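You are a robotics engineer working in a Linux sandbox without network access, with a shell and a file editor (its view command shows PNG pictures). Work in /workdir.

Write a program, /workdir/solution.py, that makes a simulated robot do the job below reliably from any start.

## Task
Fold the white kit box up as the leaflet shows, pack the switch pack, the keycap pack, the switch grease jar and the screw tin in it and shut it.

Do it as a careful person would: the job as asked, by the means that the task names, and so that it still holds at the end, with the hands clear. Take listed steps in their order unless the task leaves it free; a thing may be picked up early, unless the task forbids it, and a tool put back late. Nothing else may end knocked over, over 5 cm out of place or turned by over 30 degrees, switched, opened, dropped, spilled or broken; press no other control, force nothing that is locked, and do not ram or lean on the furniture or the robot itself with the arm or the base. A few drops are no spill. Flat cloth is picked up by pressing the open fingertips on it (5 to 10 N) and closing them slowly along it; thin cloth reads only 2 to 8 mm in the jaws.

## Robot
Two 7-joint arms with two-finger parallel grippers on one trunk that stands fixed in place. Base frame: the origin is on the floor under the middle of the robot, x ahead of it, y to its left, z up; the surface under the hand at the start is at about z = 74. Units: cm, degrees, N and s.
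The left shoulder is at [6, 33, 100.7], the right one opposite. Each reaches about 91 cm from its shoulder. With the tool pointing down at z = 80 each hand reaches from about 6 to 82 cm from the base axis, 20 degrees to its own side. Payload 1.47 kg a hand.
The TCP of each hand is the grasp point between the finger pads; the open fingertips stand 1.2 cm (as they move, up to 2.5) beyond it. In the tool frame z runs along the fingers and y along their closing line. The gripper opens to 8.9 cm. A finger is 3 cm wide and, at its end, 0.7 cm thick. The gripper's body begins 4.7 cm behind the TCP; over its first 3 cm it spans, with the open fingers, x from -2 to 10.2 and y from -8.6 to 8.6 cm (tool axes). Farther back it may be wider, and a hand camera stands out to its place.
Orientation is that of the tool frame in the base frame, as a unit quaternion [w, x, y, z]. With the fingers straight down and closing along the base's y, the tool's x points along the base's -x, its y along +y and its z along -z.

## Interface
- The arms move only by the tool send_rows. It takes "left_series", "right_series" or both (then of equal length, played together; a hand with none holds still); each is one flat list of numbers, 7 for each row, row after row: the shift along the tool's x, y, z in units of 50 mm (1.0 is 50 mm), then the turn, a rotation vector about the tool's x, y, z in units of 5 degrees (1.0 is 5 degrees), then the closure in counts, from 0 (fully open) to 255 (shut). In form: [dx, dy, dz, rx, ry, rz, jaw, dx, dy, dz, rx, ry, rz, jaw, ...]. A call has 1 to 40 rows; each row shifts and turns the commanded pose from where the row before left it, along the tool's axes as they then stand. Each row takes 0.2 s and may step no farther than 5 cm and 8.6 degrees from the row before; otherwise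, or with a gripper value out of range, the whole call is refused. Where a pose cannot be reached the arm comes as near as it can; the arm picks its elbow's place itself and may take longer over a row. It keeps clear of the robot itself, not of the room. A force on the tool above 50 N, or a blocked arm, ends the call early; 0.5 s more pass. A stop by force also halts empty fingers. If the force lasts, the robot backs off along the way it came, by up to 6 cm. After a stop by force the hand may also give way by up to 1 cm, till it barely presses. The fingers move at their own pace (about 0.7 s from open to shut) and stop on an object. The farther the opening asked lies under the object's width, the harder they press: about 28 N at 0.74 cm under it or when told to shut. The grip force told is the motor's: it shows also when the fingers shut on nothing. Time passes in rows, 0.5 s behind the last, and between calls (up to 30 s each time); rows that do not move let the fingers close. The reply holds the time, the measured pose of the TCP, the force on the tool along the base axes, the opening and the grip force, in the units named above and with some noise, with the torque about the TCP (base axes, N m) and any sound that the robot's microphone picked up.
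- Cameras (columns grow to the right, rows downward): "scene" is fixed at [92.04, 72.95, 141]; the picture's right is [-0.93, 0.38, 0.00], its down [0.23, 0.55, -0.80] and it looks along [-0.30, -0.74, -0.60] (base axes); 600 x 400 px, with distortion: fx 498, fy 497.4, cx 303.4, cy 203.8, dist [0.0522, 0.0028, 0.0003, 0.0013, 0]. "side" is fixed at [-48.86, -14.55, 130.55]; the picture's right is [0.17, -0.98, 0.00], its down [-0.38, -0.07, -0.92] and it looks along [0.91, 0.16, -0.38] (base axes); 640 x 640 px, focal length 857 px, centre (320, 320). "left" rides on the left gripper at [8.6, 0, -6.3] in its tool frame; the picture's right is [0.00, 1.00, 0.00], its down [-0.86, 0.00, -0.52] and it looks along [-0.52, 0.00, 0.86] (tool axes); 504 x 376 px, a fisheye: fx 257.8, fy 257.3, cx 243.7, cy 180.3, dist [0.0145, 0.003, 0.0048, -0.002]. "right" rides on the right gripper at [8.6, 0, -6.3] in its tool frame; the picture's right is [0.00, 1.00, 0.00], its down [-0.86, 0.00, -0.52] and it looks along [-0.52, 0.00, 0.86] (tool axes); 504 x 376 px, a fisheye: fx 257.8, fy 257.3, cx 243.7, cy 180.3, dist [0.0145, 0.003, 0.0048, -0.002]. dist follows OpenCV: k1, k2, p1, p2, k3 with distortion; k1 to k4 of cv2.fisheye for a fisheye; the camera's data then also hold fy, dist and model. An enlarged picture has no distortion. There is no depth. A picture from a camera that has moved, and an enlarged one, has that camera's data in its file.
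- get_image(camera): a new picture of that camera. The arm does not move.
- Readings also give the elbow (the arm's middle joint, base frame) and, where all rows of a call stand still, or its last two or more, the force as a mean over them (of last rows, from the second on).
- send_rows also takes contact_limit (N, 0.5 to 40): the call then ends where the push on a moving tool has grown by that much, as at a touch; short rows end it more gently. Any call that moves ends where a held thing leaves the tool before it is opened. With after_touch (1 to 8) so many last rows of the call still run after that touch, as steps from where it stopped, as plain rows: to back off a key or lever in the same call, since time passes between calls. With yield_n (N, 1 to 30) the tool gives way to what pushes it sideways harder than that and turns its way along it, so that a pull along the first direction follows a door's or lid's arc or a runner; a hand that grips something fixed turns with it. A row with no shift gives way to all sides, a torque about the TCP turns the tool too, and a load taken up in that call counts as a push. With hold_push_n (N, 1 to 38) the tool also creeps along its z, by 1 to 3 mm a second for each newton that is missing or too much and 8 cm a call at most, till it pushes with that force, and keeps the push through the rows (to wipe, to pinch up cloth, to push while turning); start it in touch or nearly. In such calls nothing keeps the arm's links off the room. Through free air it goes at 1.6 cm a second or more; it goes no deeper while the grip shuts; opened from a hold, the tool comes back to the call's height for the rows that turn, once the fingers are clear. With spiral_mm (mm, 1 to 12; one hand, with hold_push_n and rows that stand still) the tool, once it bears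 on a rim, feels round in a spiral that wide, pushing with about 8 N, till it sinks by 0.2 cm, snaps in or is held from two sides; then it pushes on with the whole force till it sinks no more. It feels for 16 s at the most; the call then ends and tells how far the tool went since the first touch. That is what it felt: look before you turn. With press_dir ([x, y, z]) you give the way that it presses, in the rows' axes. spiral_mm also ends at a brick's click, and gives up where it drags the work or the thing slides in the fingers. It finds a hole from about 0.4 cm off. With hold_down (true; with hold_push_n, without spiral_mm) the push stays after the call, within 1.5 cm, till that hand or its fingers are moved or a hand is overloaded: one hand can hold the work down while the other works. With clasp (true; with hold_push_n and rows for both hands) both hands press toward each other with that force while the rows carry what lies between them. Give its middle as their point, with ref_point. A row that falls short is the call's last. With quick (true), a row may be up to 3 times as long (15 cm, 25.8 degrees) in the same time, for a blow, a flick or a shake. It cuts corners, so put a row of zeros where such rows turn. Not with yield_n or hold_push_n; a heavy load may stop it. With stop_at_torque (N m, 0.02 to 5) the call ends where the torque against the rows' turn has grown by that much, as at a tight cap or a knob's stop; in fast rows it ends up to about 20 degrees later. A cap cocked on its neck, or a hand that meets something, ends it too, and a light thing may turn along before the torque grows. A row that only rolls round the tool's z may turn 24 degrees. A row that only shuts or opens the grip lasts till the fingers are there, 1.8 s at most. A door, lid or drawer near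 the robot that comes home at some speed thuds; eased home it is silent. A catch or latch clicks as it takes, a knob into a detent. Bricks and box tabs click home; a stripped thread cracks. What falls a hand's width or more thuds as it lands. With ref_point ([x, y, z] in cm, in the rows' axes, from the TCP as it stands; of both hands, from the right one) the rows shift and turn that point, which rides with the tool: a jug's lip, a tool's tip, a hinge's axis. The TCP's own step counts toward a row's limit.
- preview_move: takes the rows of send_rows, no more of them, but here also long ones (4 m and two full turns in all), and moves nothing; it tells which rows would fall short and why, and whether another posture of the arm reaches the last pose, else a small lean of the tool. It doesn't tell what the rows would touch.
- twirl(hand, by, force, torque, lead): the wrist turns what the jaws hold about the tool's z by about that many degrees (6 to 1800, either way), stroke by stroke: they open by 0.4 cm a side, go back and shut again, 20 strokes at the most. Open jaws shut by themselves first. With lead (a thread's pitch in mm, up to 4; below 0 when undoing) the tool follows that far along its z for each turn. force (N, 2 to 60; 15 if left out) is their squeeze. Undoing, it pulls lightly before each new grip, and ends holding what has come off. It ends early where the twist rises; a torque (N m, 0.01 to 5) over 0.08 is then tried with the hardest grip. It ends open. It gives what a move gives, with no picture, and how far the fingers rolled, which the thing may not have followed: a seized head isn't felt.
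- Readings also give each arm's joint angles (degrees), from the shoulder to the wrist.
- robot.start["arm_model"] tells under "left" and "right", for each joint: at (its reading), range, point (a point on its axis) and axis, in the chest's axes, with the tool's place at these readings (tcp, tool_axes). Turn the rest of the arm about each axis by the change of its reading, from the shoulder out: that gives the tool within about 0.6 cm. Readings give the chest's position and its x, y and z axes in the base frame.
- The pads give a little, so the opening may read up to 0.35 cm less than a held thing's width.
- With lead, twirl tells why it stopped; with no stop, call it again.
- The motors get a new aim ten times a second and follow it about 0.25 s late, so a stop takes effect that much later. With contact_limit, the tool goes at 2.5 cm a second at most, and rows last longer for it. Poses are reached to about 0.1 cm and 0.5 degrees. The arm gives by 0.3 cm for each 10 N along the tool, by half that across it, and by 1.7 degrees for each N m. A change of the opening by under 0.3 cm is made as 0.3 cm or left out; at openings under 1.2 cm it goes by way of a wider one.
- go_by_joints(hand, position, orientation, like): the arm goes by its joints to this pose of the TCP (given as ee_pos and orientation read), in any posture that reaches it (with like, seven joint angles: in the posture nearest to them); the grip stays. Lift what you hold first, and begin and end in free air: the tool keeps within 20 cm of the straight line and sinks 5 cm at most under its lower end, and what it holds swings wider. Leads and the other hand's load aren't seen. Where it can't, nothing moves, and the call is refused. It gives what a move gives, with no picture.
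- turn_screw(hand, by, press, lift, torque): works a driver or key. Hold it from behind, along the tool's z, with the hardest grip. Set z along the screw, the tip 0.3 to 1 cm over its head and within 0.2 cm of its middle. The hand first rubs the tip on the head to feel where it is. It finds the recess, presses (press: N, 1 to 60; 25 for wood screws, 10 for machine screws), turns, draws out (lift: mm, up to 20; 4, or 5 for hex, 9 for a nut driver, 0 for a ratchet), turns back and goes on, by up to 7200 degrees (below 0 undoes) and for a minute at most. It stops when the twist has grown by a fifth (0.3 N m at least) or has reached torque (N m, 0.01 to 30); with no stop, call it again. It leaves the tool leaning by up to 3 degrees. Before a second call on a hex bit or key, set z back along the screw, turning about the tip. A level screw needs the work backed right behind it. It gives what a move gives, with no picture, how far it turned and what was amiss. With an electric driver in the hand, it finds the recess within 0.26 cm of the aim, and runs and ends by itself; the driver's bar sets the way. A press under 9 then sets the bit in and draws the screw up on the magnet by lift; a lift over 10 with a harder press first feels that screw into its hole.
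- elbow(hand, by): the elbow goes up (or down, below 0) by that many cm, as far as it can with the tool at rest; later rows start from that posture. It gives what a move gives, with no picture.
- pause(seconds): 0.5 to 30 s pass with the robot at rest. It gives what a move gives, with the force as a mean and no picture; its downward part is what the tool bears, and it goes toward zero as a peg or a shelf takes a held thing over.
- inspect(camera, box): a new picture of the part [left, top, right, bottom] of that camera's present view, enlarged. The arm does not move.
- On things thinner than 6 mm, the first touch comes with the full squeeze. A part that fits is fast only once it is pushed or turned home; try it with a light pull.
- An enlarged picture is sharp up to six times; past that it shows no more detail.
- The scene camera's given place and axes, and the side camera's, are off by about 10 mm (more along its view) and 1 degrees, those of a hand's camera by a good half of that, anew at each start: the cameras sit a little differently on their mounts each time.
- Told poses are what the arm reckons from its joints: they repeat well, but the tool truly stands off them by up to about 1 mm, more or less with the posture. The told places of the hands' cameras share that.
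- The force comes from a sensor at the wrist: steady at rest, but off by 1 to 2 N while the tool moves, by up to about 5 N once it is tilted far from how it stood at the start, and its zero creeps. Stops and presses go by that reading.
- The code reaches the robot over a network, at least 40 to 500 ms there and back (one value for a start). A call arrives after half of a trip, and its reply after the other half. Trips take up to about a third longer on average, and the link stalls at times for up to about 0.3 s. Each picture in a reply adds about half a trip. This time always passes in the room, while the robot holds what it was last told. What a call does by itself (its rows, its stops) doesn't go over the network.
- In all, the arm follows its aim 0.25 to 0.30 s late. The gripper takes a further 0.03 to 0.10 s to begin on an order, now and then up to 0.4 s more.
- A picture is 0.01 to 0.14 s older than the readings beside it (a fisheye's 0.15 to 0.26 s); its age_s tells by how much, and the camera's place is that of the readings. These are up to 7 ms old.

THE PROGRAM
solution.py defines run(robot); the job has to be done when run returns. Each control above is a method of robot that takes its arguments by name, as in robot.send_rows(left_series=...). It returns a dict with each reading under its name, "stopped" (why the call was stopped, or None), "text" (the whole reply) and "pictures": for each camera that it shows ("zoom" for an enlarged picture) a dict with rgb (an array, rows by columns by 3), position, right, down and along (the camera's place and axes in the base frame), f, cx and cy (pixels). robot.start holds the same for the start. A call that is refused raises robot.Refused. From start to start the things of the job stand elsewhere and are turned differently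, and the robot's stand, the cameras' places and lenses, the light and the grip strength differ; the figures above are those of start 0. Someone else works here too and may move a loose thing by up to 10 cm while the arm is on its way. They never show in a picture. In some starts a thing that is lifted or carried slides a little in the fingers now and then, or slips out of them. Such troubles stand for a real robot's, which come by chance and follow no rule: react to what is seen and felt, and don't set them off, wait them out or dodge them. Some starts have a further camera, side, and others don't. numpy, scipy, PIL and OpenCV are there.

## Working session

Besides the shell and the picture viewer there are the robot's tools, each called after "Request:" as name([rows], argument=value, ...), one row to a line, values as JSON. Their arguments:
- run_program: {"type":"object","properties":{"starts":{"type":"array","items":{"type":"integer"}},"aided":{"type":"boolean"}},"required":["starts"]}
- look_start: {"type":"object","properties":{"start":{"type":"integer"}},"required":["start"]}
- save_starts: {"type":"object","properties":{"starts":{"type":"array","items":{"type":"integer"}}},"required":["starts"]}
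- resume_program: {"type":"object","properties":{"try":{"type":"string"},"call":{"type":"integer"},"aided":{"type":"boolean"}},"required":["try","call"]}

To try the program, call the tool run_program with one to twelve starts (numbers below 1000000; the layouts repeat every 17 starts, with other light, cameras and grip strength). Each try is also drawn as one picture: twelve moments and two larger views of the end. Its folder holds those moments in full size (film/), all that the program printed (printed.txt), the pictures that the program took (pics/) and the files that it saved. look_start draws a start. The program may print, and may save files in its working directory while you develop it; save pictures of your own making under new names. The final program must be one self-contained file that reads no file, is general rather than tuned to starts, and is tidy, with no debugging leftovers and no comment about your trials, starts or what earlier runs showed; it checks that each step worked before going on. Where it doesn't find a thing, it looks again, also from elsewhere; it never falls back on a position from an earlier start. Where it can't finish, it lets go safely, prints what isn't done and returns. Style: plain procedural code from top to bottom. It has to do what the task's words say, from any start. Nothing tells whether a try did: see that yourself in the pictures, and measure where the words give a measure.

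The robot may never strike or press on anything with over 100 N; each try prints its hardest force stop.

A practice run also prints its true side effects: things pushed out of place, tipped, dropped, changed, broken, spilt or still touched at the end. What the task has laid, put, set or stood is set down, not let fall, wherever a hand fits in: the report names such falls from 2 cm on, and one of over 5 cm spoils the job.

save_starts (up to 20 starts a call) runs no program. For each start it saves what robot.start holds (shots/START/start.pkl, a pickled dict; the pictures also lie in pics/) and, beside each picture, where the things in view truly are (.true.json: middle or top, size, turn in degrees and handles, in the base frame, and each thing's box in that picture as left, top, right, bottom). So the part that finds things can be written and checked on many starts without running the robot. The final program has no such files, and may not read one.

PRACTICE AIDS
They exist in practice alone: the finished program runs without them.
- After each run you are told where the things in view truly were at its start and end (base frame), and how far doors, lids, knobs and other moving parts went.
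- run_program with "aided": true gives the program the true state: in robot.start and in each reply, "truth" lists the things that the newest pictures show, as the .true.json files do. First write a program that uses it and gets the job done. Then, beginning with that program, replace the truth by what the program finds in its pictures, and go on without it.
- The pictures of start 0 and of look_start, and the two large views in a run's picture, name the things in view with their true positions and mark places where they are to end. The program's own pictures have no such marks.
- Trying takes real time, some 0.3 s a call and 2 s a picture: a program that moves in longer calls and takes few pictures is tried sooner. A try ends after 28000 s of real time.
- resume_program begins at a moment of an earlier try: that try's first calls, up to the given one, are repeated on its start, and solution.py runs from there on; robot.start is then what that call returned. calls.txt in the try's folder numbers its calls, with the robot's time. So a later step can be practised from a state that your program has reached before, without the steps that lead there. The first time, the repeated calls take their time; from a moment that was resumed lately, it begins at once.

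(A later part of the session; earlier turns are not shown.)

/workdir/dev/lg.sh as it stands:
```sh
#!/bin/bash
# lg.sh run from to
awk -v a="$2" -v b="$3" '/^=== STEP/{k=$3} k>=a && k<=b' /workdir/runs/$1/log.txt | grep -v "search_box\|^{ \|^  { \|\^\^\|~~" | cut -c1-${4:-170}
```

Request:
run_program(starts=[1,13,4,6], aided=true)

```text
start 1: the program ran to its end; ended at 553 s after 293 calls; force stops 0; side effects: none; picture: runs/063_start1/film.png
truly, at the start (base frame, cm): white kit box middle [57.2, -13.8, 74.1], turned -135.0 degrees; switch pack middle [80.0, 8.3, 74.9], turned -21.0 degrees; white kit box inside top [57.3, -13.9, 74.3], turned -135.0 degrees; keycap pack middle [66.4, 7.5, 74.8], turned 141.0 degrees; switch grease jar middle [86.8, 14.8, 75.0], turned -174.0 degrees; screw tin middle [75.9, -1.9, 74.8], turned -38.0 degrees; white kit box right front ear middle [42.1, -16.5, 74.1], turned to -0.0 degrees (shut 90.0, open 0.0); white kit box right side middle [48.3, -22.7, 74.1], turned to 0.0 degrees (shut 90.0, open 0.0); white kit box front wall middle [51.1, -7.7, 74.1], turned to -0.0 degrees (shut 90.0, open 0.0); white kit box wall top middle [49.2, -5.8, 74.1], turned to -0.0 degrees (shut 90.0, open 0.0); white kit box right back ear middle [54.3, -28.7, 74.1], turned to 0.0 degrees (shut 90.0, open 0.0); white kit box inner wall middle [47.3, -3.9, 74.1], turned to -0.0 degrees (shut 90.0, open 0.0); white kit box back wall middle [63.2, -19.9, 74.1], turned to -0.0 degrees (shut 90.0, open 0.0); white kit box right lid wing middle [61.0, -33.9, 74.1], turned to 0.0 degrees (shut 90.0, open 0.0); white kit box left front ear middle [59.9, 1.3, 74.1], turned to -0.0 degrees (shut 90.0, open 0.0); white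 kit box lid middle [68.9, -25.6, 74.1], turned to -0.0 degrees (shut 90.0, open 0.0)
truly, at the end (base frame, cm): white kit box middle [48.5, -14.1, 74.1], turned -129.0 degrees; switch pack middle [80.0, 8.3, 74.9], turned -21.0 degrees; white kit box inside top [48.6, -14.2, 74.3], turned -129.0 degrees; keycap pack middle [66.4, 7.5, 74.8], turned 141.0 degrees; switch grease jar middle [86.8, 14.8, 75.0], turned -174.0 degrees; screw tin middle [75.9, -1.9, 74.8], turned -38.0 degrees; white kit box back wall middle [55.1, -19.4, 74.2], turned to 0.1 degrees (shut 90.0, open 0.0); white kit box left back ear middle [58.8, -12.1, 76.9], turned to 68.0 degrees (shut 90.0, open 0.0); white kit box right back ear middle [48.8, -24.6, 76.8], turned to 66.7 degrees (shut 90.0, open 0.0); white kit box right side middle [41.9, -22.2, 76.6], turned to 83.6 degrees (shut 90.0, open 0.0); white kit box left side middle [55.0, -5.9, 76.5], turned to 81.4 degrees (shut 90.0, open 0.0); white kit box inner wall middle [43.0, -9.7, 79.6], turned to 45.2 degrees (shut 90.0, open 0.0); white kit box lid middle [61.4, -24.5, 74.2], turned to -0.1 degrees (shut 90.0, open 0.0); white kit box front wall middle [42.5, -9.2, 76.0], turned to 50.2 degrees (shut 90.0, open 0.0); white kit box right front ear middle [38.9, -16.0, 76.9], turned to 82.0 degrees (shut 90.0, open 0.0); white kit box left front ear middle [48.3, -4.1, 77.0], turned to 80.2 degrees (shut 90.0, open 0.0)
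truly, parts that move: white kit box right front ear turns from 90 (shut) to 0 (open) degrees: -0 at the start, -78.6 to 134 on the way, 82 at the end; white kit box right side turns from 90 (shut) to 0 (open) degrees: 0 at the start, 0 to 161.2 on the way, 83.6 at the end; white kit box front wall turns from 90 (shut) to 0 (open) degrees: -0 at the start, -0 to 92.5 on the way, 50.2 at the end; white kit box wall top turns from 90 (shut) to 0 (open) degrees: -0 at the start, -0.4 to 98.3 on the way, 56.3 at the end; white kit box right back ear turns from 90 (shut) to 0 (open) degrees: 0 at the start, -78.5 to 129 on the way, 66.7 at the end; white kit box inner wall turns from 90 (shut) to 0 (open) degrees: -0 at the start, -0.4 to 78.4 on the way, 45.2 at the end; white kit box back wall turns from 90 (shut) to 0 (open) degrees: -0 at the start, -0 to 0.6 on the way, 0.1 at the end; white kit box right lid wing turns from 90 (shut) to 0 (open) degrees: 0 at the start, 0 to 0 on the way, 0 at the end
At the right front ear: the left hand could not get to its place (out of reach).

start 13: the program ran to its end; ended at 404 s after 211 calls; force stops 0; side effects: none; picture: runs/063_start13/film.png
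truly, at the start (base frame, cm): white kit box middle [43.1, -17.9, 74.1], turned -80.0 degrees; switch pack middle [36.7, 7.1, 74.9], turned 129.0 degrees; white kit box inside top [43.3, -17.9, 74.3], turned -80.0 degrees; keycap pack middle [46.4, 5.8, 74.8], turned -97.0 degrees; switch grease jar middle [53.8, 22.8, 75.0], turned 82.0 degrees; screw tin middle [53.0, 5.3, 74.8], turned 20.0 degrees; white kit box front wall middle [34.6, -19.5, 74.1], turned to -0.0 degrees (shut 90.0, open 0.0); kit box leaflet middle [68.5, 20.9, 87.3], turned -89.0 degrees; white kit box wall top middle [32.0, -19.9, 74.1], turned to -0.0 degrees (shut 90.0, open 0.0); white kit box right side middle [45.4, -30.3, 74.1], turned to 0.0 degrees (shut 90.0, open 0.0); white kit box back wall middle [51.5, -16.3, 74.1], turned to -0.0 degrees (shut 90.0, open 0.0); white kit box inner wall middle [29.3, -20.4, 74.1], turned to -0.0 degrees (shut 90.0, open 0.0); white kit box right front ear middle [36.8, -31.8, 74.1], turned to -0.0 degrees (shut 90.0, open 0.0); white kit box right back ear middle [53.7, -28.7, 74.1], turned to 0.0 degrees (shut 90.0, open 0.0); white kit box left side middle [40.8, -5.5, 74.1], turned to 0.0 degrees (shut 90.0, open 0.0); white kit box left front ear middle [32.2, -7.1, 74.1], turned to -0.0 degrees (shut 90.0, open 0.0)
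truly, at the end (base frame, cm): white kit box middle [40.0, -15.6, 74.1], turned -122.0 degrees; switch pack middle [36.7, 7.1, 74.9], turned 129.0 degrees; white kit box inside top [40.1, -15.6, 74.3], turned -122.0 degrees; keycap pack middle [46.2, 6.0, 74.8], turned -93.0 degrees; switch grease jar middle [53.8, 22.8, 75.0], turned 82.0 degrees; screw tin middle [53.0, 5.3, 74.8], turned 20.0 degrees; white kit box back wall middle [47.3, -20.1, 74.2], turned to 0.3 degrees (shut 90.0, open 0.0); white kit box left back ear middle [49.8, -12.6, 76.6], turned to 68.2 degrees (shut 90.0, open 0.0); white kit box right back ear middle [41.8, -25.7, 76.5], turned to 66.9 degrees (shut 90.0, open 0.0); white kit box inner wall middle [35.3, -12.7, 76.7], turned to 98.0 degrees (shut 90.0, open 0.0); white kit box wall top middle [35.0, -12.5, 79.0], turned to 81.0 degrees (shut 90.0, open 0.0); white kit box front wall middle [34.7, -12.3, 76.6], turned to 89.5 degrees (shut 90.0, open 0.0); white kit box left side middle [45.3, -6.9, 76.6], turned to 89.8 degrees (shut 90.0, open 0.0); white kit box right side middle [34.7, -24.2, 76.6], turned to 90.0 degrees (shut 90.0, open 0.0); white kit box lid middle [54.1, -24.3, 74.2], turned to -0.4 degrees (shut 90.0, open 0.0); white kit box left front ear middle [38.8, -6.3, 76.6], turned to 89.6 degrees (shut 90.0, open 0.0)
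truly, parts that move: white kit box front wall turns from 90 (shut) to 0 (open) degrees: -0 at the start, -0 to 89.9 on the way, 89.5 at the end; white kit box wall top turns from 90 (shut) to 0 (open) degrees: -0 at the start, -0 to 97.6 on the way, 81 at the end; white kit box right side turns from 90 (shut) to 0 (open) degrees: 0 at the start, 0 to 161.1 on the way, 90 at the end; white kit box back wall turns from 90 (shut) to 0 (open) degrees: -0 at the start, -0.2 to 0.5 on the way, 0.3 at the end; white kit box inner wall turns from 90 (shut) to 0 (open) degrees: -0 at the start, -0 to 108.9 on the way, 98 at the end; white kit box right front ear turns from 90 (shut) to 0 (open) degrees: -0 at the start, -78 to 94 on the way, 89.6 at the end; white kit box right back ear turns from 90 (shut) to 0 (open) degrees: 0 at the start, -77.9 to 128.6 on the way, 66.9 at the end; white kit box left side turns from 90 (shut) to 0 (open) degrees: 0 at the start, 0 to 160.8 on the way, 89.8 at the end

start 4: the program ran to its end; ended at 549 s after 265 calls; force stops 3, the hardest at 50 N; side effects: none; picture: runs/063_start4/film.png
truly, at the start (base frame, cm): white kit box middle [44.7, -11.1, 74.1], turned -138.0 degrees; switch pack middle [62.7, 4.8, 74.9], turned -118.0 degrees; white kit box inside top [44.8, -11.2, 74.3], turned -138.0 degrees; keycap pack middle [63.4, 23.6, 74.8], turned 49.0 degrees; switch grease jar middle [59.2, 13.8, 75.0], turned 123.0 degrees; screw tin middle [69.0, 16.3, 74.8], turned -104.0 degrees; white kit box back wall middle [50.4, -17.5, 74.1], turned to -0.0 degrees (shut 90.0, open 0.0); white kit box right back ear middle [41.0, -25.8, 74.1], turned to 0.0 degrees (shut 90.0, open 0.0); white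 kit box lid middle [55.8, -23.4, 74.1], turned to -0.0 degrees (shut 90.0, open 0.0); white kit box right side middle [35.3, -19.5, 74.1], turned to 0.0 degrees (shut 90.0, open 0.0); white kit box right lid wing middle [47.5, -31.3, 74.1], turned to 0.0 degrees (shut 90.0, open 0.0); white kit box front wall middle [38.9, -4.7, 74.1], turned to -0.0 degrees (shut 90.0, open 0.0); white kit box lid flap middle [60.9, -29.1, 74.1], turned to 0.0 degrees (shut 90.0, open 0.0); white kit box left back ear middle [59.7, -9.0, 74.1], turned to 0.0 degrees (shut 90.0, open 0.0); white kit box right front ear middle [29.5, -13.0, 74.1], turned to -0.0 degrees (shut 90.0, open 0.0); white kit box left lid wing middle [64.5, -16.0, 74.1], turned to 0.0 degrees (shut 90.0, open 0.0)
truly, at the end (base frame, cm): white kit box middle [35.0, -7.6, 74.1], turned -131.0 degrees; switch pack middle [62.7, 4.8, 74.9], turned -118.0 degrees; white kit box inside top [35.1, -7.8, 74.3], turned -131.0 degrees; keycap pack middle [63.4, 23.6, 74.8], turned 49.0 degrees; switch grease jar middle [59.2, 13.8, 75.0], turned 123.0 degrees; screw tin middle [69.0, 16.3, 74.8], turned -104.0 degrees; white kit box back wall middle [41.4, -13.3, 74.2], turned to 0.0 degrees (shut 90.0, open 0.0); white kit box left back ear middle [45.2, -6.4, 76.6], turned to 67.9 degrees (shut 90.0, open 0.0); white kit box right back ear middle [35.0, -18.0, 76.6], turned to 66.8 degrees (shut 90.0, open 0.0); white kit box inner wall middle [30.9, -4.0, 76.7], turned to 98.0 degrees (shut 90.0, open 0.0); white kit box wall top middle [30.6, -3.8, 79.0], turned to 81.0 degrees (shut 90.0, open 0.0); white kit box front wall middle [30.3, -3.6, 76.6], turned to 89.5 degrees (shut 90.0, open 0.0); white kit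 box left side middle [41.7, 0.0, 76.6], turned to 88.7 degrees (shut 90.0, open 0.0); white kit box right side middle [28.2, -15.3, 76.6], turned to 89.5 degrees (shut 90.0, open 0.0); white kit box lid middle [47.4, -18.6, 74.2], turned to -0.0 degrees (shut 90.0, open 0.0); white kit box left front ear middle [35.4, 1.7, 76.6], turned to 89.6 degrees (shut 90.0, open 0.0)
truly, parts that move: white kit box back wall turns from 90 (shut) to 0 (open) degrees: -0 at the start, -0.4 to 0.8 on the way, 0 at the end; white kit box right back ear turns from 90 (shut) to 0 (open) degrees: 0 at the start, -78.9 to 128.4 on the way, 66.8 at the end; white kit box lid turns from 90 (shut) to 0 (open) degrees: -0 at the start, -0.1 to 0.2 on the way, -0 at the end; white kit box right side turns from 90 (shut) to 0 (open) degrees: 0 at the start, 0 to 161.8 on the way, 89.5 at the end; white kit box right lid wing turns from 90 (shut) to 0 (open) degrees: 0 at the start, 0 to 0 on the way, -0 at the end; white kit box front wall turns from 90 (shut) to 0 (open) degrees: -0 at the start, -0 to 90.4 on the way, 89.5 at the end; white kit box lid flap turns from 90 (shut) to 0 (open) degrees: 0 at the start, 0 to 0 on the way, 0 at the end; white kit box left back ear turns from 90 (shut) to 0 (open) degrees: 0 at the start, -72.7 to 129.9 on the way, 67.9 at the end
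At the right side: the right hand ran into something.
At the right side: the right hand ran into something.
At the right side: the right hand ran into something.

start 6: the program ran to its end; ended at 224 s after 97 calls; force stops 4, the hardest at 58 N; side effects: none; picture: runs/063_start6/film.png
truly, at the start (base frame, cm): white kit box middle [41.3, -9.1, 74.1], turned -146.0 degrees; switch pack middle [59.9, 1.9, 74.9], turned -106.0 degrees; white kit box inside top [41.4, -9.3, 74.3], turned -146.0 degrees; keycap pack middle [59.5, 16.7, 74.8], turned -156.0 degrees; switch grease jar middle [55.4, 9.7, 75.0], turned -143.0 degrees; screw tin middle [71.2, 14.5, 74.8], turned -84.0 degrees; white kit box back wall middle [46.1, -16.2, 74.1], turned to -0.0 degrees (shut 90.0, open 0.0); white kit box right back ear middle [35.7, -23.2, 74.1], turned to 0.0 degrees (shut 90.0, open 0.0); white kit box right lid wing middle [41.3, -29.5, 74.1], turned to 0.0 degrees (shut 90.0, open 0.0); white kit box lid middle [50.6, -22.9, 74.1], turned to -0.0 degrees (shut 90.0, open 0.0); white kit box right side middle [30.9, -16.2, 74.1], turned to 0.0 degrees (shut 90.0, open 0.0); white kit box left front ear middle [46.8, 5.2, 74.1], turned to -0.0 degrees (shut 90.0, open 0.0); white kit box lid flap middle [54.9, -29.2, 74.1], turned to 0.0 degrees (shut 90.0, open 0.0); white kit box left back ear middle [56.5, -9.1, 74.1], turned to 0.0 degrees (shut 90.0, open 0.0); white kit box front wall middle [36.5, -2.0, 74.1], turned to -0.0 degrees (shut 90.0, open 0.0); white kit box left lid wing middle [60.3, -16.7, 74.1], turned to 0.0 degrees (shut 90.0, open 0.0)
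truly, at the end (base frame, cm): white kit box middle [42.3, -8.7, 74.1], turned -146.0 degrees; switch pack middle [59.9, 1.9, 74.9], turned -106.0 degrees; white kit box inside top [42.4, -8.8, 74.3], turned -146.0 degrees; keycap pack middle [59.5, 16.7, 74.8], turned -156.0 degrees; switch grease jar middle [55.4, 9.7, 75.0], turned -143.0 degrees; screw tin middle [71.2, 14.5, 74.8], turned -84.0 degrees; white kit box left side middle [52.8, -1.7, 74.2], turned to 0.2 degrees (shut 90.0, open 0.0); white kit box back wall middle [47.1, -15.8, 74.2], turned to 0.0 degrees (shut 90.0, open 0.0); white kit box left back ear middle [57.5, -8.8, 74.2], turned to 0.2 degrees (shut 90.0, open 0.0); white kit box front wall middle [37.6, -1.6, 74.2], turned to 0.0 degrees (shut 90.0, open 0.0); white kit box left front ear middle [47.9, 5.6, 74.2], turned to 0.2 degrees (shut 90.0, open 0.0); white kit box wall top middle [36.0, 0.7, 74.2], turned to -0.1 degrees (shut 90.0, open 0.0); white kit box right side middle [34.0, -14.3, 76.6], turned to 93.0 degrees (shut 90.0, open 0.0); white kit box inner wall middle [34.5, 3.0, 74.2], turned to -0.0 degrees (shut 90.0, open 0.0); white kit box lid middle [51.6, -22.5, 74.2], turned to -0.0 degrees (shut 90.0, open 0.0); white kit box left lid wing middle [61.2, -16.4, 74.2], turned to 0.0 degrees (shut 90.0, open 0.0)
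truly, parts that move: white kit box back wall turns from 90 (shut) to 0 (open) degrees: -0 at the start, -0 to 0.1 on the way, 0 at the end; white kit box right back ear turns from 90 (shut) to 0 (open) degrees: 0 at the start, -78.7 to 0.1 on the way, -42.6 at the end; white kit box right lid wing turns from 90 (shut) to 0 (open) degrees: 0 at the start, 0 to 0 on the way, 0 at the end; white kit box lid turns from 90 (shut) to 0 (open) degrees: -0 at the start, -0.1 to -0 on the way, -0 at the end; white kit box right side turns from 90 (shut) to 0 (open) degrees: 0 at the start, 0 to 160.9 on the way, 93 at the end; white kit box left front ear turns from 90 (shut) to 0 (open) degrees: -0 at the start, -0 to 0.2 on the way, 0.2 at the end; white kit box lid flap turns from 90 (shut) to 0 (open) degrees: 0 at the start, 0 to 0 on the way, 0 at the end; white kit box left back ear turns from 90 (shut) to 0 (open) degrees: 0 at the start, 0 to 0.2 on the way, 0.2 at the end
At the right side: the right hand ran into something.
At the right side: the right hand ran into something.
At the right side: the right hand ran into something.
At the right side: the right hand ran into something.
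```

```bash
cd /workdir; for r in 1 13 4 6; do echo $r; dev/lg.sh 063_start$r 1 2 200 | grep "crease\|fold_ear\|>>\|Stuck" | cut -c1-130; dev/lg.sh 063_start$r 3 3 250 | grep -v "fit \|unfold\|bear\|hold \|angle" | sed -E 's/ (rbe|lbe)[=~][-0-9]*//g' | head -34| cut -c1-190; done
```

```text
1
} crease right right side 0 -> True call 45 t 84.0 rbe=-38 rfe=-38 rs=84
} crease left left side 0 -> True call 106 t 208.7 lbe=-35 lfe=-35 ls=82 rbe=-38 rfe=-38 rs=84
} fold_ear left left front ear 0 -> True call 113 t 223.5 lbe~-35 lfe=67 ls=81 rbe=-38 rfe=-38 rs=84
} fold_ear left left back ear 0 -> True call 119 t 238.8 lbe=68 lfe=67 ls=72 rbe=-38 rfe=-38 rs=84
} fold_ear right right back ear 0 -> True call 139 t 276.2 lbe=68 lfe=67 ls=72 rbe=67 rfe~-38 rs=82
=== STEP 3 fold_front call 143 t 282.1
} bring_box  ->  call 149 t 288.0 lfe=67 ls=72 rfe~-38 rs=82
  >> 160 ['left hand out of reach, approached as far as the arm can: row 10 (row 10: the arm would meet the other arm; short by 2.3 cm and 3.0 degrees)']
  . 160 l 17 tip [10.57 -5.58 10.83] F [0.76 0.49 0.2 ] w 0.0 lfe=67 ls=72 rfe=-38 rs=82
  . 161 l 3 tip [10.54 -5.56 19.58] F [0.31 0.25 0.7 ] w 0.0 lfe=67 ls=72 rfe~-38 rs=82
  >> 163 ['left hand out of reach, approached as far as the arm can: row 3 (row 3: the arm would meet the other arm; short by 2.7 cm and 2.0 degrees)']
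  . 163 l 12 tip [10.68 -5.58 19.48] F [0.48 0.52 0.8 ] w 0.0 lfe=67 ls=72 rfe~-38 rs=82
>> 164 ['left hand out of reach, approached as far as the arm can: row 2 (row 2: the arm would meet the other arm; short by 0.9 cm and 0.0 degrees)']
  . 179 l 17 tip [16.16 -6.04  1.3 ] F [0.2  0.55 0.4 ] w 0.0 lfe=67 ls=72 rfe=-38 rs=82
  . 180 l 31 tip [ 5.91 -4.07  1.46] F [-0.61  0.28  0.9 ] w 0.0 lfe~67 ls=72 rfe=134 rs=85
  . 181 l 9 tip [ 7.79 -8.67  1.42] F [0.33 0.39 0.6 ] w 0.0 lfe~67 ls=72 rfe=72 rs=80
  . 182 l 4 tip [ 7.78 -8.72 12.36] F [0.27 0.47 0.  ] w 0.0 lfe=67 ls=72 rfe=69 rs=80
  . 183 l 1 tip [ 7.81 -8.67 12.44] F [0.41 0.45 0.5 ] w 0.0 lfe=67 ls=72 rfe=69 rs=80
} fold_ear left right front ear 1 -> True call 184 t 346.6 lfe=67 ls=72 rfe=69 rs=80
  . 185 l 14 tip [ -2.02 -17.56  -0.6 ] F [0.44 0.09 0.6 ] w 0.0 lfe=67 ls=72 rfe~69 rs=80 | box[-0.1, 0.1] t0 wt[-11.0, 0.2] iw[-11.7, 0.2] h[-15.6, 0.2]
  . 186 l 9 tip [ -1.98 -16.77  -0.59] F [0.08 0.06 0.6 ] w 0.0 lfe=67 ls=72 rfe~69 rs=80 | box[0.0, 0.1] t0 wt[-11.0, 0.2] iw[-11.7, 0.2] h[-15.6, 0.2]
  . 187 l 40 tip [-2.13 -3.11  5.86] F [ 0.59 -0.42  9.  ] w 0.0 fw=92 iw=14 lfe=109 ls=82 rfe=109 rs=82 wt=61 | box[0.0, 0.1] t0 wt[-6.0, 4.9] iw[-5.4, 5.2] h[-1.5, 6.0]
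  . 188 l 1 tip [-2.13 -3.11  5.81] F [0.66 0.14 8.4 ] w 0.0 fw=92 iw=14 lfe=109 ls=82 rfe=109 rs=82 wt=63 | box[0.0, 0.1] t0 wt[-6.0, 4.9] iw[-5.4, 5.2] h[-1.5, 5.9]
  . 189 l 11 tip [-2.1  -5.62  5.78] F [0.48 1.8  6.6 ] w 4.65 fw=92 iw=14 lfe=108 ls=83 rfe=108 rs=83 wt=66 | box[0.0, 0.1] t0 wt[-6.0, 4.9] iw[-5.4, 5.2] h[-1.6, 5.8]
  . 190 l 4 tip [-2.13 -4.96  4.16] F [0.98 1.17 4.7 ] w 4.48 fw=88 iw=13 lfe=92 ls=89 rfe=92 rs=89 wt=91 | box[0.0, 0.1] t0 wt[-6.3, 4.9] iw[-5.6, 5.0] h[-1.8, 4.2]
  . 191 l 3 tip [-2.13 -4.65  3.65] F [ 0.58 -1.2   9.  ] w 4.09 fw=88 iw=14 lfe=90 ls=90 rfe=90 rs=90 wt=98 | box[0.0, 0.1] t0 wt[-6.4, 4.9] iw[-5.8, 4.9] h[-2.1, 3.6]
  . 192 l 5 tip [-2.13 -4.93  3.  ] F [-0.7  -8.25 16.4 ] w 3.08 fw=90 iw=39 lfe=90 ls=90 rfe=90 rs=90 wt=98 | box[0.0, 0.1] t0 wt[-6.3, 4.9] iw[-5.5, 4.9] h[-2.8, 2.0]
  . 193 l 4 tip [-2.11 -5.37  2.52] F [-0.9  -5.59 15.3 ] w 1.96 fw=90 iw=58 lfe=90 ls=90 rfe=90 rs=90 wt=98 | box[0.0, 0.1] t0 wt[-6.2, 4.9] iw[-5.5, 4.8] h[-3.9, 1.2]
  . 194 l 4 tip [-2.11 -5.41  2.52] F [-0.41 -1.73 14.9 ] w 1.93 fw=90 iw=60 lfe=90 ls=90 rfe=90 rs=90 wt=98 | box[0.0, 0.1] t0 wt[-6.2, 4.9] iw[-5.5, 4.9] h[-4.0, 1.2]
} roll_front_wall  -> True call 194 t 371.5 fw=90 iw=60 lfe=90 ls=90 rfe=90 rs=90 wt=98
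  . 195 l 2 tip [-2.11 -5.42  2.54] F [ 1.09 -1.69  0.8 ] w 1.93 fw=90 iw=60 lfe=90 ls=90 rfe=90 rs=90 wt=98
  . 196 l 3 tip [-2.11 -5.42  2.7 ] F [ 0.28 -3.87  2.1 ] w 1.88 fw=90 iw=61 lfe=90 ls=90 rfe=90 rs=90 wt=97
  . 197 l 5 tip [-2.1  -5.44  2.8 ] F [ 0.42 -4.53  3.4 ] w 1.85 fw=90 iw=61 lfe=90 ls=90 rfe=90 rs=90 wt=97
  . 198 l 5 tip [-2.15 -5.47  2.95] F [-0.44 -7.14  5.4 ] w 1.79 fw=90 iw=62 lfe=90 ls=90 rfe=90 rs=90 wt=96
  . 199 l 5 tip [-2.12 -5.47  2.98] F [-0.2  -6.31  6.8 ] w 1.76 fw=90 iw=62 lfe=90 ls=90 rfe=90 rs=90 wt=96
  . 200 l 5 tip [-2.16 -5.47  3.09] F [-0.94 -7.79  8.2 ] w 1.71 fw=90 iw=62 lfe=90 ls=90 rfe=90 rs=90 wt=96
  . 201 l 5 tip [-2.14 -5.45  3.13] F [ 0.74 -6.84  7.7 ] w 1.71 fw=90 iw=62 lfe=90 ls=90 rfe=90 rs=90 wt=96
  . 202 l 5 tip [-2.17 -5.48  3.21] F [-1.08 -8.42  9.9 ] w 1.68 fw=90 iw=64 lfe=90 ls=90 rfe=90 rs=90 wt=94
  . 203 l 5 tip [-2.14 -5.46  3.26] F [ 0.28 -8.36  9.9 ] w 1.65 fw=90 iw=65 lfe=90 ls=90 rfe=90 rs=90 wt=94
13
} crease right right side 0 -> True call 49 t 90.5 rbe=-38 rfe=-38 rs=84
} crease left left side 0 -> True call 114 t 225.2 lbe=-37 lfe=-37 ls=84 rbe=-38 rfe=-38 rs=84
} fold_ear left left front ear 0 -> True call 121 t 240.5 lbe~-37 lfe=69 ls=84 rbe=-38 rfe=-38 rs=84
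} fold_ear left left back ear 0 -> True call 128 t 256.4 lbe=68 lfe=69 ls=81 rbe=-38 rfe=-38 rs=84
} fold_ear right right back ear 0 -> True call 149 t 294.5 lbe=68 lfe=69 ls=81 rbe=67 rfe~-38 rs=81
=== STEP 3 fold_front call 153 t 300.7
} bring_box  ->  call 158 t 306.0 lfe=69 ls=81 rfe~-38 rs=81
  . 169 l 17 tip [16.12 -6.16  1.34] F [ 0.22 -0.33 -0.4 ] w 0.0 lfe=69 ls=81 rfe=-38 rs=81
  . 170 l 1 tip [16.13 -5.96  1.39] F [ 0.44  0.06 -0.4 ] w 0.0 lfe=69 ls=81 rfe=-38 rs=81
  . 171 l 31 tip [ 6.98 -5.62  1.32] F [  8.43 -25.45   7.1 ] w 0.0 lfe~69 ls=81 rfe=94 rs=92
  . 172 l 8 tip [ 7.87 -8.63  1.36] F [ 0.14 -0.39 -0.5 ] w 0.0 lfe~69 ls=81 rfe=59 rs=84
  . 173 l 4 tip [ 7.73 -8.65 12.38] F [ 0.28 -0.41 -0.3 ] w 0.0 lfe=68 ls=80 rfe=51 rs=84
  . 174 l 1 tip [ 7.75 -8.62 12.38] F [ 0.36 -0.36 -0.5 ] w 0.0 lfe=68 ls=80 rfe=51 rs=84
} fold_ear left right front ear 0 -> True call 175 t 336.1 lfe=68 ls=80 rfe=51 rs=84
  . 176 l 14 tip [ -1.98 -17.47  -0.6 ] F [ 0.11 -0.17 -0.6 ] w 0.0 lfe=68 ls=80 rfe~51 rs=84 | box[0.8, 0.1] t0 wt[-10.1, 0.2] iw[-10.8, 0.2] h[-14.7, 0.2]
  . 177 l 1 tip [ -1.96 -17.56  -0.57] F [ 0.31 -0.27 -0.3 ] w 0.0 lfe=68 ls=80 rfe~51 rs=84 | box[0.8, 0.1] t0 wt[-10.1, 0.2] iw[-10.8, 0.2] h[-14.7, 0.2]
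  . 178 l 9 tip [ -1.92 -16.38  -0.64] F [-0.51 -2.28 -0.8 ] w 0.0 lfe=68 ls=80 rfe~51 rs=84 | box[0.8, 0.1] t0 wt[-10.1, 0.2] iw[-10.8, 0.2] h[-14.7, 0.2]
  . 179 l 40 tip [-2.14 -3.08  5.66] F [-0.98  0.91  5.  ] w 0.0 fw=79 iw=14 lfe=90 ls=86 rfe=88 rs=87 wt=82 | box[0.8, 0.1] t0 wt[-6.3, 4.9] iw[-5.6, 5.1] h[-1.7, 5.5]
  . 180 l 1 tip [-2.14 -3.09  5.65] F [-0.92  0.82  4.7 ] w 0.0 fw=79 iw=13 lfe=90 ls=86 rfe=88 rs=87 wt=82 | box[0.8, 0.1] t0 wt[-6.3, 4.9] iw[-5.6, 5.1] h[-1.7, 5.5]
  . 181 l 11 tip [-2.1  -5.66  5.57] F [0.02 0.5  3.  ] w 4.64 fw=76 iw=9 lfe=88 ls=88 rfe=88 rs=88 wt=90 | box[0.8, 0.1] t0 wt[-6.4, 4.8] iw[-5.8, 5.0] h[-2.0, 5.3]
  . 182 l 4 tip [-2.09 -4.57  4.54] F [-0.46  2.1   7.7 ] w 4.56 fw=79 iw=11 lfe=89 ls=90 rfe=89 rs=90 wt=94 | box[0.8, 0.1] t0 wt[-6.2, 4.9] iw[-5.6, 4.9] h[-1.7, 4.7]
  . 183 l 3 tip [-2.07 -4.48  4.15] F [-3.03 -6.04 18.1 ] w 4.35 fw=80 iw=29 lfe=89 ls=90 rfe=89 rs=90 wt=85 | box[0.8, 0.1] t0 wt[-6.2, 4.9] iw[-5.5, 5.1] h[-1.7, 4.1]
  >> 184 ['stopped in row 5 (left hand): the held thing left the tool; the commanded pose is now the measured one']
  . 184 l 5 tip [-2.03 -4.41  2.63] F [-0.06  0.8   1.  ] w 2.92 fw=88 iw=45 lfe=90 ls=90 rfe=90 rs=90 wt=97 | box[0.8, 0.1] t0 wt[-5.5, 4.9] iw[-4.8, 4.9] h[-2.3, 1.8]
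  >> 185 ['stopped in row 1 (left hand): the held thing left the tool; the commanded pose is now the measured one']
  . 185 l 1 tip [-2.01 -4.68  2.3 ] F [0.41 4.02 0.4 ] w 2.84 fw=88 iw=54 lfe=90 ls=90 rfe=90 rs=90 wt=97 | box[0.8, 0.1] t0 wt[-5.5, 4.9] iw[-4.8, 4.9] h[-2.8, 1.5]
  . 186 l 1 tip [-2.02 -4.95  2.15] F [0.22 3.77 4.  ] w 2.84 fw=89 iw=59 lfe=90 ls=90 rfe=90 rs=90 wt=98 | box[0.8, 0.1] t0 wt[-5.5, 4.9] iw[-4.8, 4.9] h[-3.2, 1.3]
  . 187 l 4 tip [-1.99 -4.78  2.08] F [ 1.51 12.38  4.6 ] w 2.24 fw=89 iw=62 lfe=90 ls=90 rfe=90 rs=90 wt=97 | box[0.7, 0.1] t0 wt[-5.5, 4.9] iw[-4.8, 4.9] h[-3.3, 1.2]
  . 188 l 4 tip [-2.   -4.89  2.08] F [ 2.16 14.63  4.8 ] w 2.19 fw=89 iw=63 lfe=90 ls=90 rfe=90 rs=90 wt=96 | box[0.6, 0.1] t0 wt[-5.6, 4.9] iw[-5.0, 4.9] h[-3.5, 1.2]
} roll_front_wall  -> True call 188 t 366.1 fw=89 iw=63 lfe=90 ls=90 rfe=90 rs=90 wt=96
  . 189 l 2 tip [-2.03 -4.94  2.11] F [ 1.4  8.8 -2.7] w 2.19 fw=89 iw=63 lfe=90 ls=90 rfe=90 rs=90 wt=96
  . 190 l 3 tip [-2.03 -4.97  2.31] F [-0.54  4.71  1.  ] w 2.19 fw=89 iw=64 lfe=90 ls=90 rfe=90 rs=90 wt=96
  . 191 l 5 tip [-1.88 -5.16  2.33] F [1.37 2.26 1.9 ] w 1.89 fw=89 iw=78 lfe=90 ls=90 rfe=90 rs=90 wt=86
  . 192 l 5 tip [-1.96 -5.15  2.66] F [-0.87  0.74  7.6 ] w 1.84 fw=89 iw=78 lfe=90 ls=90 rfe=90 rs=90 wt=86
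  . 193 l 5 tip [-1.89 -5.29  2.44] F [2.39 2.71 3.  ] w 1.6 fw=89 iw=93 lfe=90 ls=90 rfe=90 rs=90 wt=77
  . 194 l 5 tip [-1.96 -5.28  2.66] F [-0.71  1.94  6.2 ] w 1.63 fw=89 iw=93 lfe=90 ls=90 rfe=90 rs=90 wt=77
  . 195 l 5 tip [-1.89 -5.35  2.35] F [ 3.06  5.82 -0.2 ] w 1.51 fw=89 iw=98 lfe=90 ls=90 rfe=90 rs=90 wt=73
  . 196 l 5 tip [-1.97 -5.37  2.58] F [-0.94  3.35  4.8 ] w 1.51 fw=89 iw=99 lfe=90 ls=90 rfe=90 rs=90 wt=73
  . 197 l 5 tip [-1.93 -5.56  2.26] F [0.95 2.34 0.3 ] w 1.04 fw=90 iw=109 lfe=90 ls=90 rfe=90 rs=90 wt=71
4
    >> 45 ['stopped in row 8 (right hand): the force on the tool passed its limit at 50 N (the readings are from after the stop); 
    >> 62 ['stopped in row 8 (right hand): the force on the tool passed its limit at 50 N (the readings are from after the stop); 
    >> 80 ['stopped in row 8 (right hand): the force on the tool passed its limit at 50 N (the readings are from after the stop); 
} crease right right side 3 -> True call 107 t 220.2 rbe=-39 rfe=-39 rs=86
} crease left left side 0 -> True call 171 t 361.7 lbe=-36 lfe=-36 ls=83 rbe=-39 rfe=-39 rs=86
} fold_ear left left front ear 0 -> True call 178 t 377.9 lbe~-36 lfe=69 ls=82 rbe=-39 rfe=-39 rs=86
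} fold_ear left left back ear 0 -> True call 184 t 393.6 lbe=68 lfe=69 ls=81 rbe=-39 rfe=-39 rs=86
} fold_ear right right back ear 0 -> True call 205 t 434.4 lbe=68 lfe=69 ls=81 rbe=67 rfe~-39 rs=83
=== STEP 3 fold_front call 209 t 441.2
} bring_box  ->  call 214 t 447.2 lfe=69 ls=81 rfe~-39 rs=83
  . 224 l 17 tip [16.12 -6.03  1.31] F [ 0.1  -0.57 -0.5 ] w 0.0 lfe=69 ls=81 rfe=-39 rs=83
  . 225 l 31 tip [ 5.75 -4.21  1.36] F [-0.14 -1.05  0.  ] w 0.0 lfe~69 ls=81 rfe=130 rs=88
  . 226 l 8 tip [ 7.82 -8.7   1.37] F [ 0.17 -0.65 -0.4 ] w 0.0 lfe~69 ls=81 rfe=70 rs=83
  . 227 l 4 tip [ 7.85 -8.73 12.33] F [ 0.09 -0.71 -0.7 ] w 0.0 lfe=69 ls=81 rfe=68 rs=83
  . 228 l 1 tip [ 7.86 -8.7  12.32] F [ 0.02 -0.78 -0.4 ] w 0.0 lfe=69 ls=81 rfe=68 rs=83
} fold_ear left right front ear 0 -> True call 229 t 477.9 lfe=69 ls=81 rfe=68 rs=83
  . 230 l 14 tip [ -1.95 -17.58  -0.43] F [-0.17 -0.41 -0.4 ] w 0.0 lfe=69 ls=81 rfe~68 rs=83 | box[-0.1, 0.1] t0 wt[-11.1, 0.2] iw[-11.7, 0.2] h[-15.7, 0.2]
  >> 231 ['left hand out of reach, approached as far as the arm can: row 1 (row 1: joint 7 at its end (1 is at the shoulder); short by 0.3 cm and 1.0 degrees)']
  . 231 l 1 tip [ -1.96 -17.58  -0.42] F [ 0.05 -0.36 -0.4 ] w 0.0 lfe=69 ls=81 rfe~68 rs=83 | box[-0.1, 0.1] t0 wt[-11.1, 0.2] iw[-11.7, 0.2] h[-15.7, 0.2]
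  . 232 l 9 tip [ -2.06 -16.75  -0.59] F [-0.11 -0.63 -0.4 ] w 0.0 lfe=69 ls=81 rfe~68 rs=83 | box[-0.1, 0.1] t0 wt[-11.0, 0.2] iw[-11.7, 0.2] h[-15.7, 0.1]
  . 233 l 40 tip [-1.93 -3.03  5.66] F [0.53 0.46 4.7 ] w 0.0 fw=90 iw=14 lfe=100 ls=85 rfe=97 rs=86 wt=70 | box[-0.1, 0.1] t0 wt[-6.2, 5.0] iw[-5.6, 5.2] h[-1.7, 5.6]
  . 234 l 1 tip [-1.92 -3.04  5.65] F [0.52 0.32 4.5 ] w 0.0 fw=90 iw=13 lfe=100 ls=85 rfe=97 rs=86 wt=71 | box[-0.1, 0.1] t0 wt[-6.2, 5.0] iw[-5.6, 5.2] h[-1.7, 5.6]
  . 235 l 11 tip [-1.94 -5.71  5.59] F [0.95 0.43 3.3 ] w 4.6 fw=86 iw=10 lfe=91 ls=87 rfe=90 rs=88 wt=80 | box[-0.1, 0.1] t0 wt[-6.5, 4.9] iw[-5.8, 5.1] h[-1.9, 5.4]
  . 236 l 4 tip [-1.91 -4.93  4.19] F [0.51 0.18 3.8 ] w 4.36 fw=89 iw=10 lfe=92 ls=90 rfe=92 rs=90 wt=95 | box[-0.1, 0.1] t0 wt[-6.2, 4.9] iw[-5.6, 4.9] h[-1.8, 3.9]
  . 237 l 3 tip [-1.94 -4.54  3.58] F [ 0.17 -0.65  8.1 ] w 4.0 fw=89 iw=17 lfe=90 ls=90 rfe=90 rs=90 wt=98 | box[-0.1, 0.1] t0 wt[-6.3, 4.9] iw[-5.7, 4.9] h[-2.1, 3.3]
  . 238 l 5 tip [-1.94 -4.93  2.45] F [ 0.24 -2.85  6.7 ] w 2.88 fw=90 iw=45 lfe=90 ls=90 rfe=90 rs=90 wt=98 | box[-0.1, 0.1] t0 wt[-6.2, 4.9] iw[-5.5, 4.9] h[-3.1, 1.8]
  . 239 l 4 tip [-1.93 -5.26  2.06] F [-0.14 -1.05  8.2 ] w 2.11 fw=90 iw=60 lfe=90 ls=90 rfe=90 rs=90 wt=97 | box[-0.1, 0.1] t0 wt[-6.2, 4.9] iw[-5.5, 4.9] h[-4.0, 1.2]
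  . 240 l 4 tip [-1.93 -5.38  2.06] F [-0.14  1.07  9.2 ] w 2.05 fw=89 iw=63 lfe=90 ls=90 rfe=90 rs=90 wt=96 | box[-0.1, 0.1] t0 wt[-6.3, 4.9] iw[-5.7, 4.9] h[-4.1, 1.2]
} roll_front_wall  -> True call 240 t 506.8 fw=89 iw=63 lfe=90 ls=90 rfe=90 rs=90 wt=96
  . 241 l 2 tip [-1.94 -5.38  2.11] F [ 0.62 -2.38  0.6 ] w 2.05 fw=89 iw=63 lfe=90 ls=90 rfe=90 rs=90 wt=96
  . 242 l 3 tip [-1.96 -5.38  2.25] F [ 0.   -6.38  3.2 ] w 2.0 bw=1 fw=89 iw=66 lfe=90 ls=90 rfe=90 rs=90 wt=94
  . 243 l 5 tip [-1.93 -5.39  2.33] F [ 1.33 -5.62  4.8 ] w 1.96 bw=1 fw=90 iw=69 lfe=90 ls=90 rfe=90 rs=90 wt=91
  . 244 l 5 tip [-1.99 -5.42  2.44] F [-0.67 -6.97  8.4 ] w 1.87 bw=1 fw=90 iw=72 lfe=90 ls=90 rfe=90 rs=90 wt=89
  . 245 l 5 tip [-1.94 -5.39  2.49] F [ 1.21 -5.32  6.  ] w 1.87 bw=1 fw=90 iw=73 lfe=90 ls=89 rfe=90 rs=90 wt=88
  . 246 l 5 tip [-2.   -5.44  2.54] F [-0.59 -6.76  8.2 ] w 1.8 bw=1 fw=90 iw=76 lfe=90 ls=89 rfe=90 rs=90 wt=86
  . 247 l 5 tip [-1.97 -5.42  2.58] F [ 1.01 -6.16  8.1 ] w 1.76 bw=1 fw=90 iw=79 lfe=90 ls=89 rfe=90 rs=90 wt=84
  . 248 l 5 tip [-2.   -5.51  2.6 ] F [-1.01 -7.8   9.5 ] w 1.61 bw=1 fw=90 iw=89 lfe=90 ls=89 rfe=90 rs=90 wt=77
  . 249 l 5 tip [-1.96 -5.53  2.62] F [ 0.93 -7.29 10.8 ] w 1.52 bw=1 fw=90 iw=93 lfe=90 ls=89 rfe=90 rs=90 wt=75
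  . 250 l 5 tip [-1.99 -5.62  2.56] F [-1.49 -7.55 10.6 ] w 1.32 bw=1 fw=90 iw=102 lfe=90 ls=88 rfe=90 rs=90 wt=70
  . 251 l 5 tip [-1.97 -5.66  2.45] F [ 2.32 -4.62  5.  ] w 1.23 bw=1 fw=90 iw=104 lfe=90 ls=88 rfe=90 rs=90 wt=70
  . 252 l 5 tip [-2.03 -5.82  2.35] F [-1.26 -5.09  4.6 ] w 0.97 bw=1 fw=90 iw=110 lfe=90 ls=88 rfe=90 rs=90 wt=71
  . 253 l 2 tip [-1.98 -5.85  2.31] F [ 0.89 -2.68  3.9 ] w 0.92 bw=1 fw=90 iw=109 lfe=90 ls=88 rfe=90 rs=90 wt=72
6
    >> 43 ['stopped in row 31 (right hand): the force on the tool passed its limit at 54 N (the readings are from after the stop);
    >> 60 ['stopped in row 33 (right hand): the force on the tool passed its limit at 58 N (the readings are from after the stop);
    >> 76 ['stopped in row 33 (right hand): the force on the tool passed its limit at 54 N (the readings are from after the stop);
    >> 93 ['stopped in row 33 (right hand): the force on the tool passed its limit at 52 N (the readings are from after the stop);
    while_held(on_base(-1), (crease, "right", "right side"))
    raise Stuck(f"the {name} did not stay as it was folded")
<run_path>.Stuck: the right side did not stay as it was folded
```

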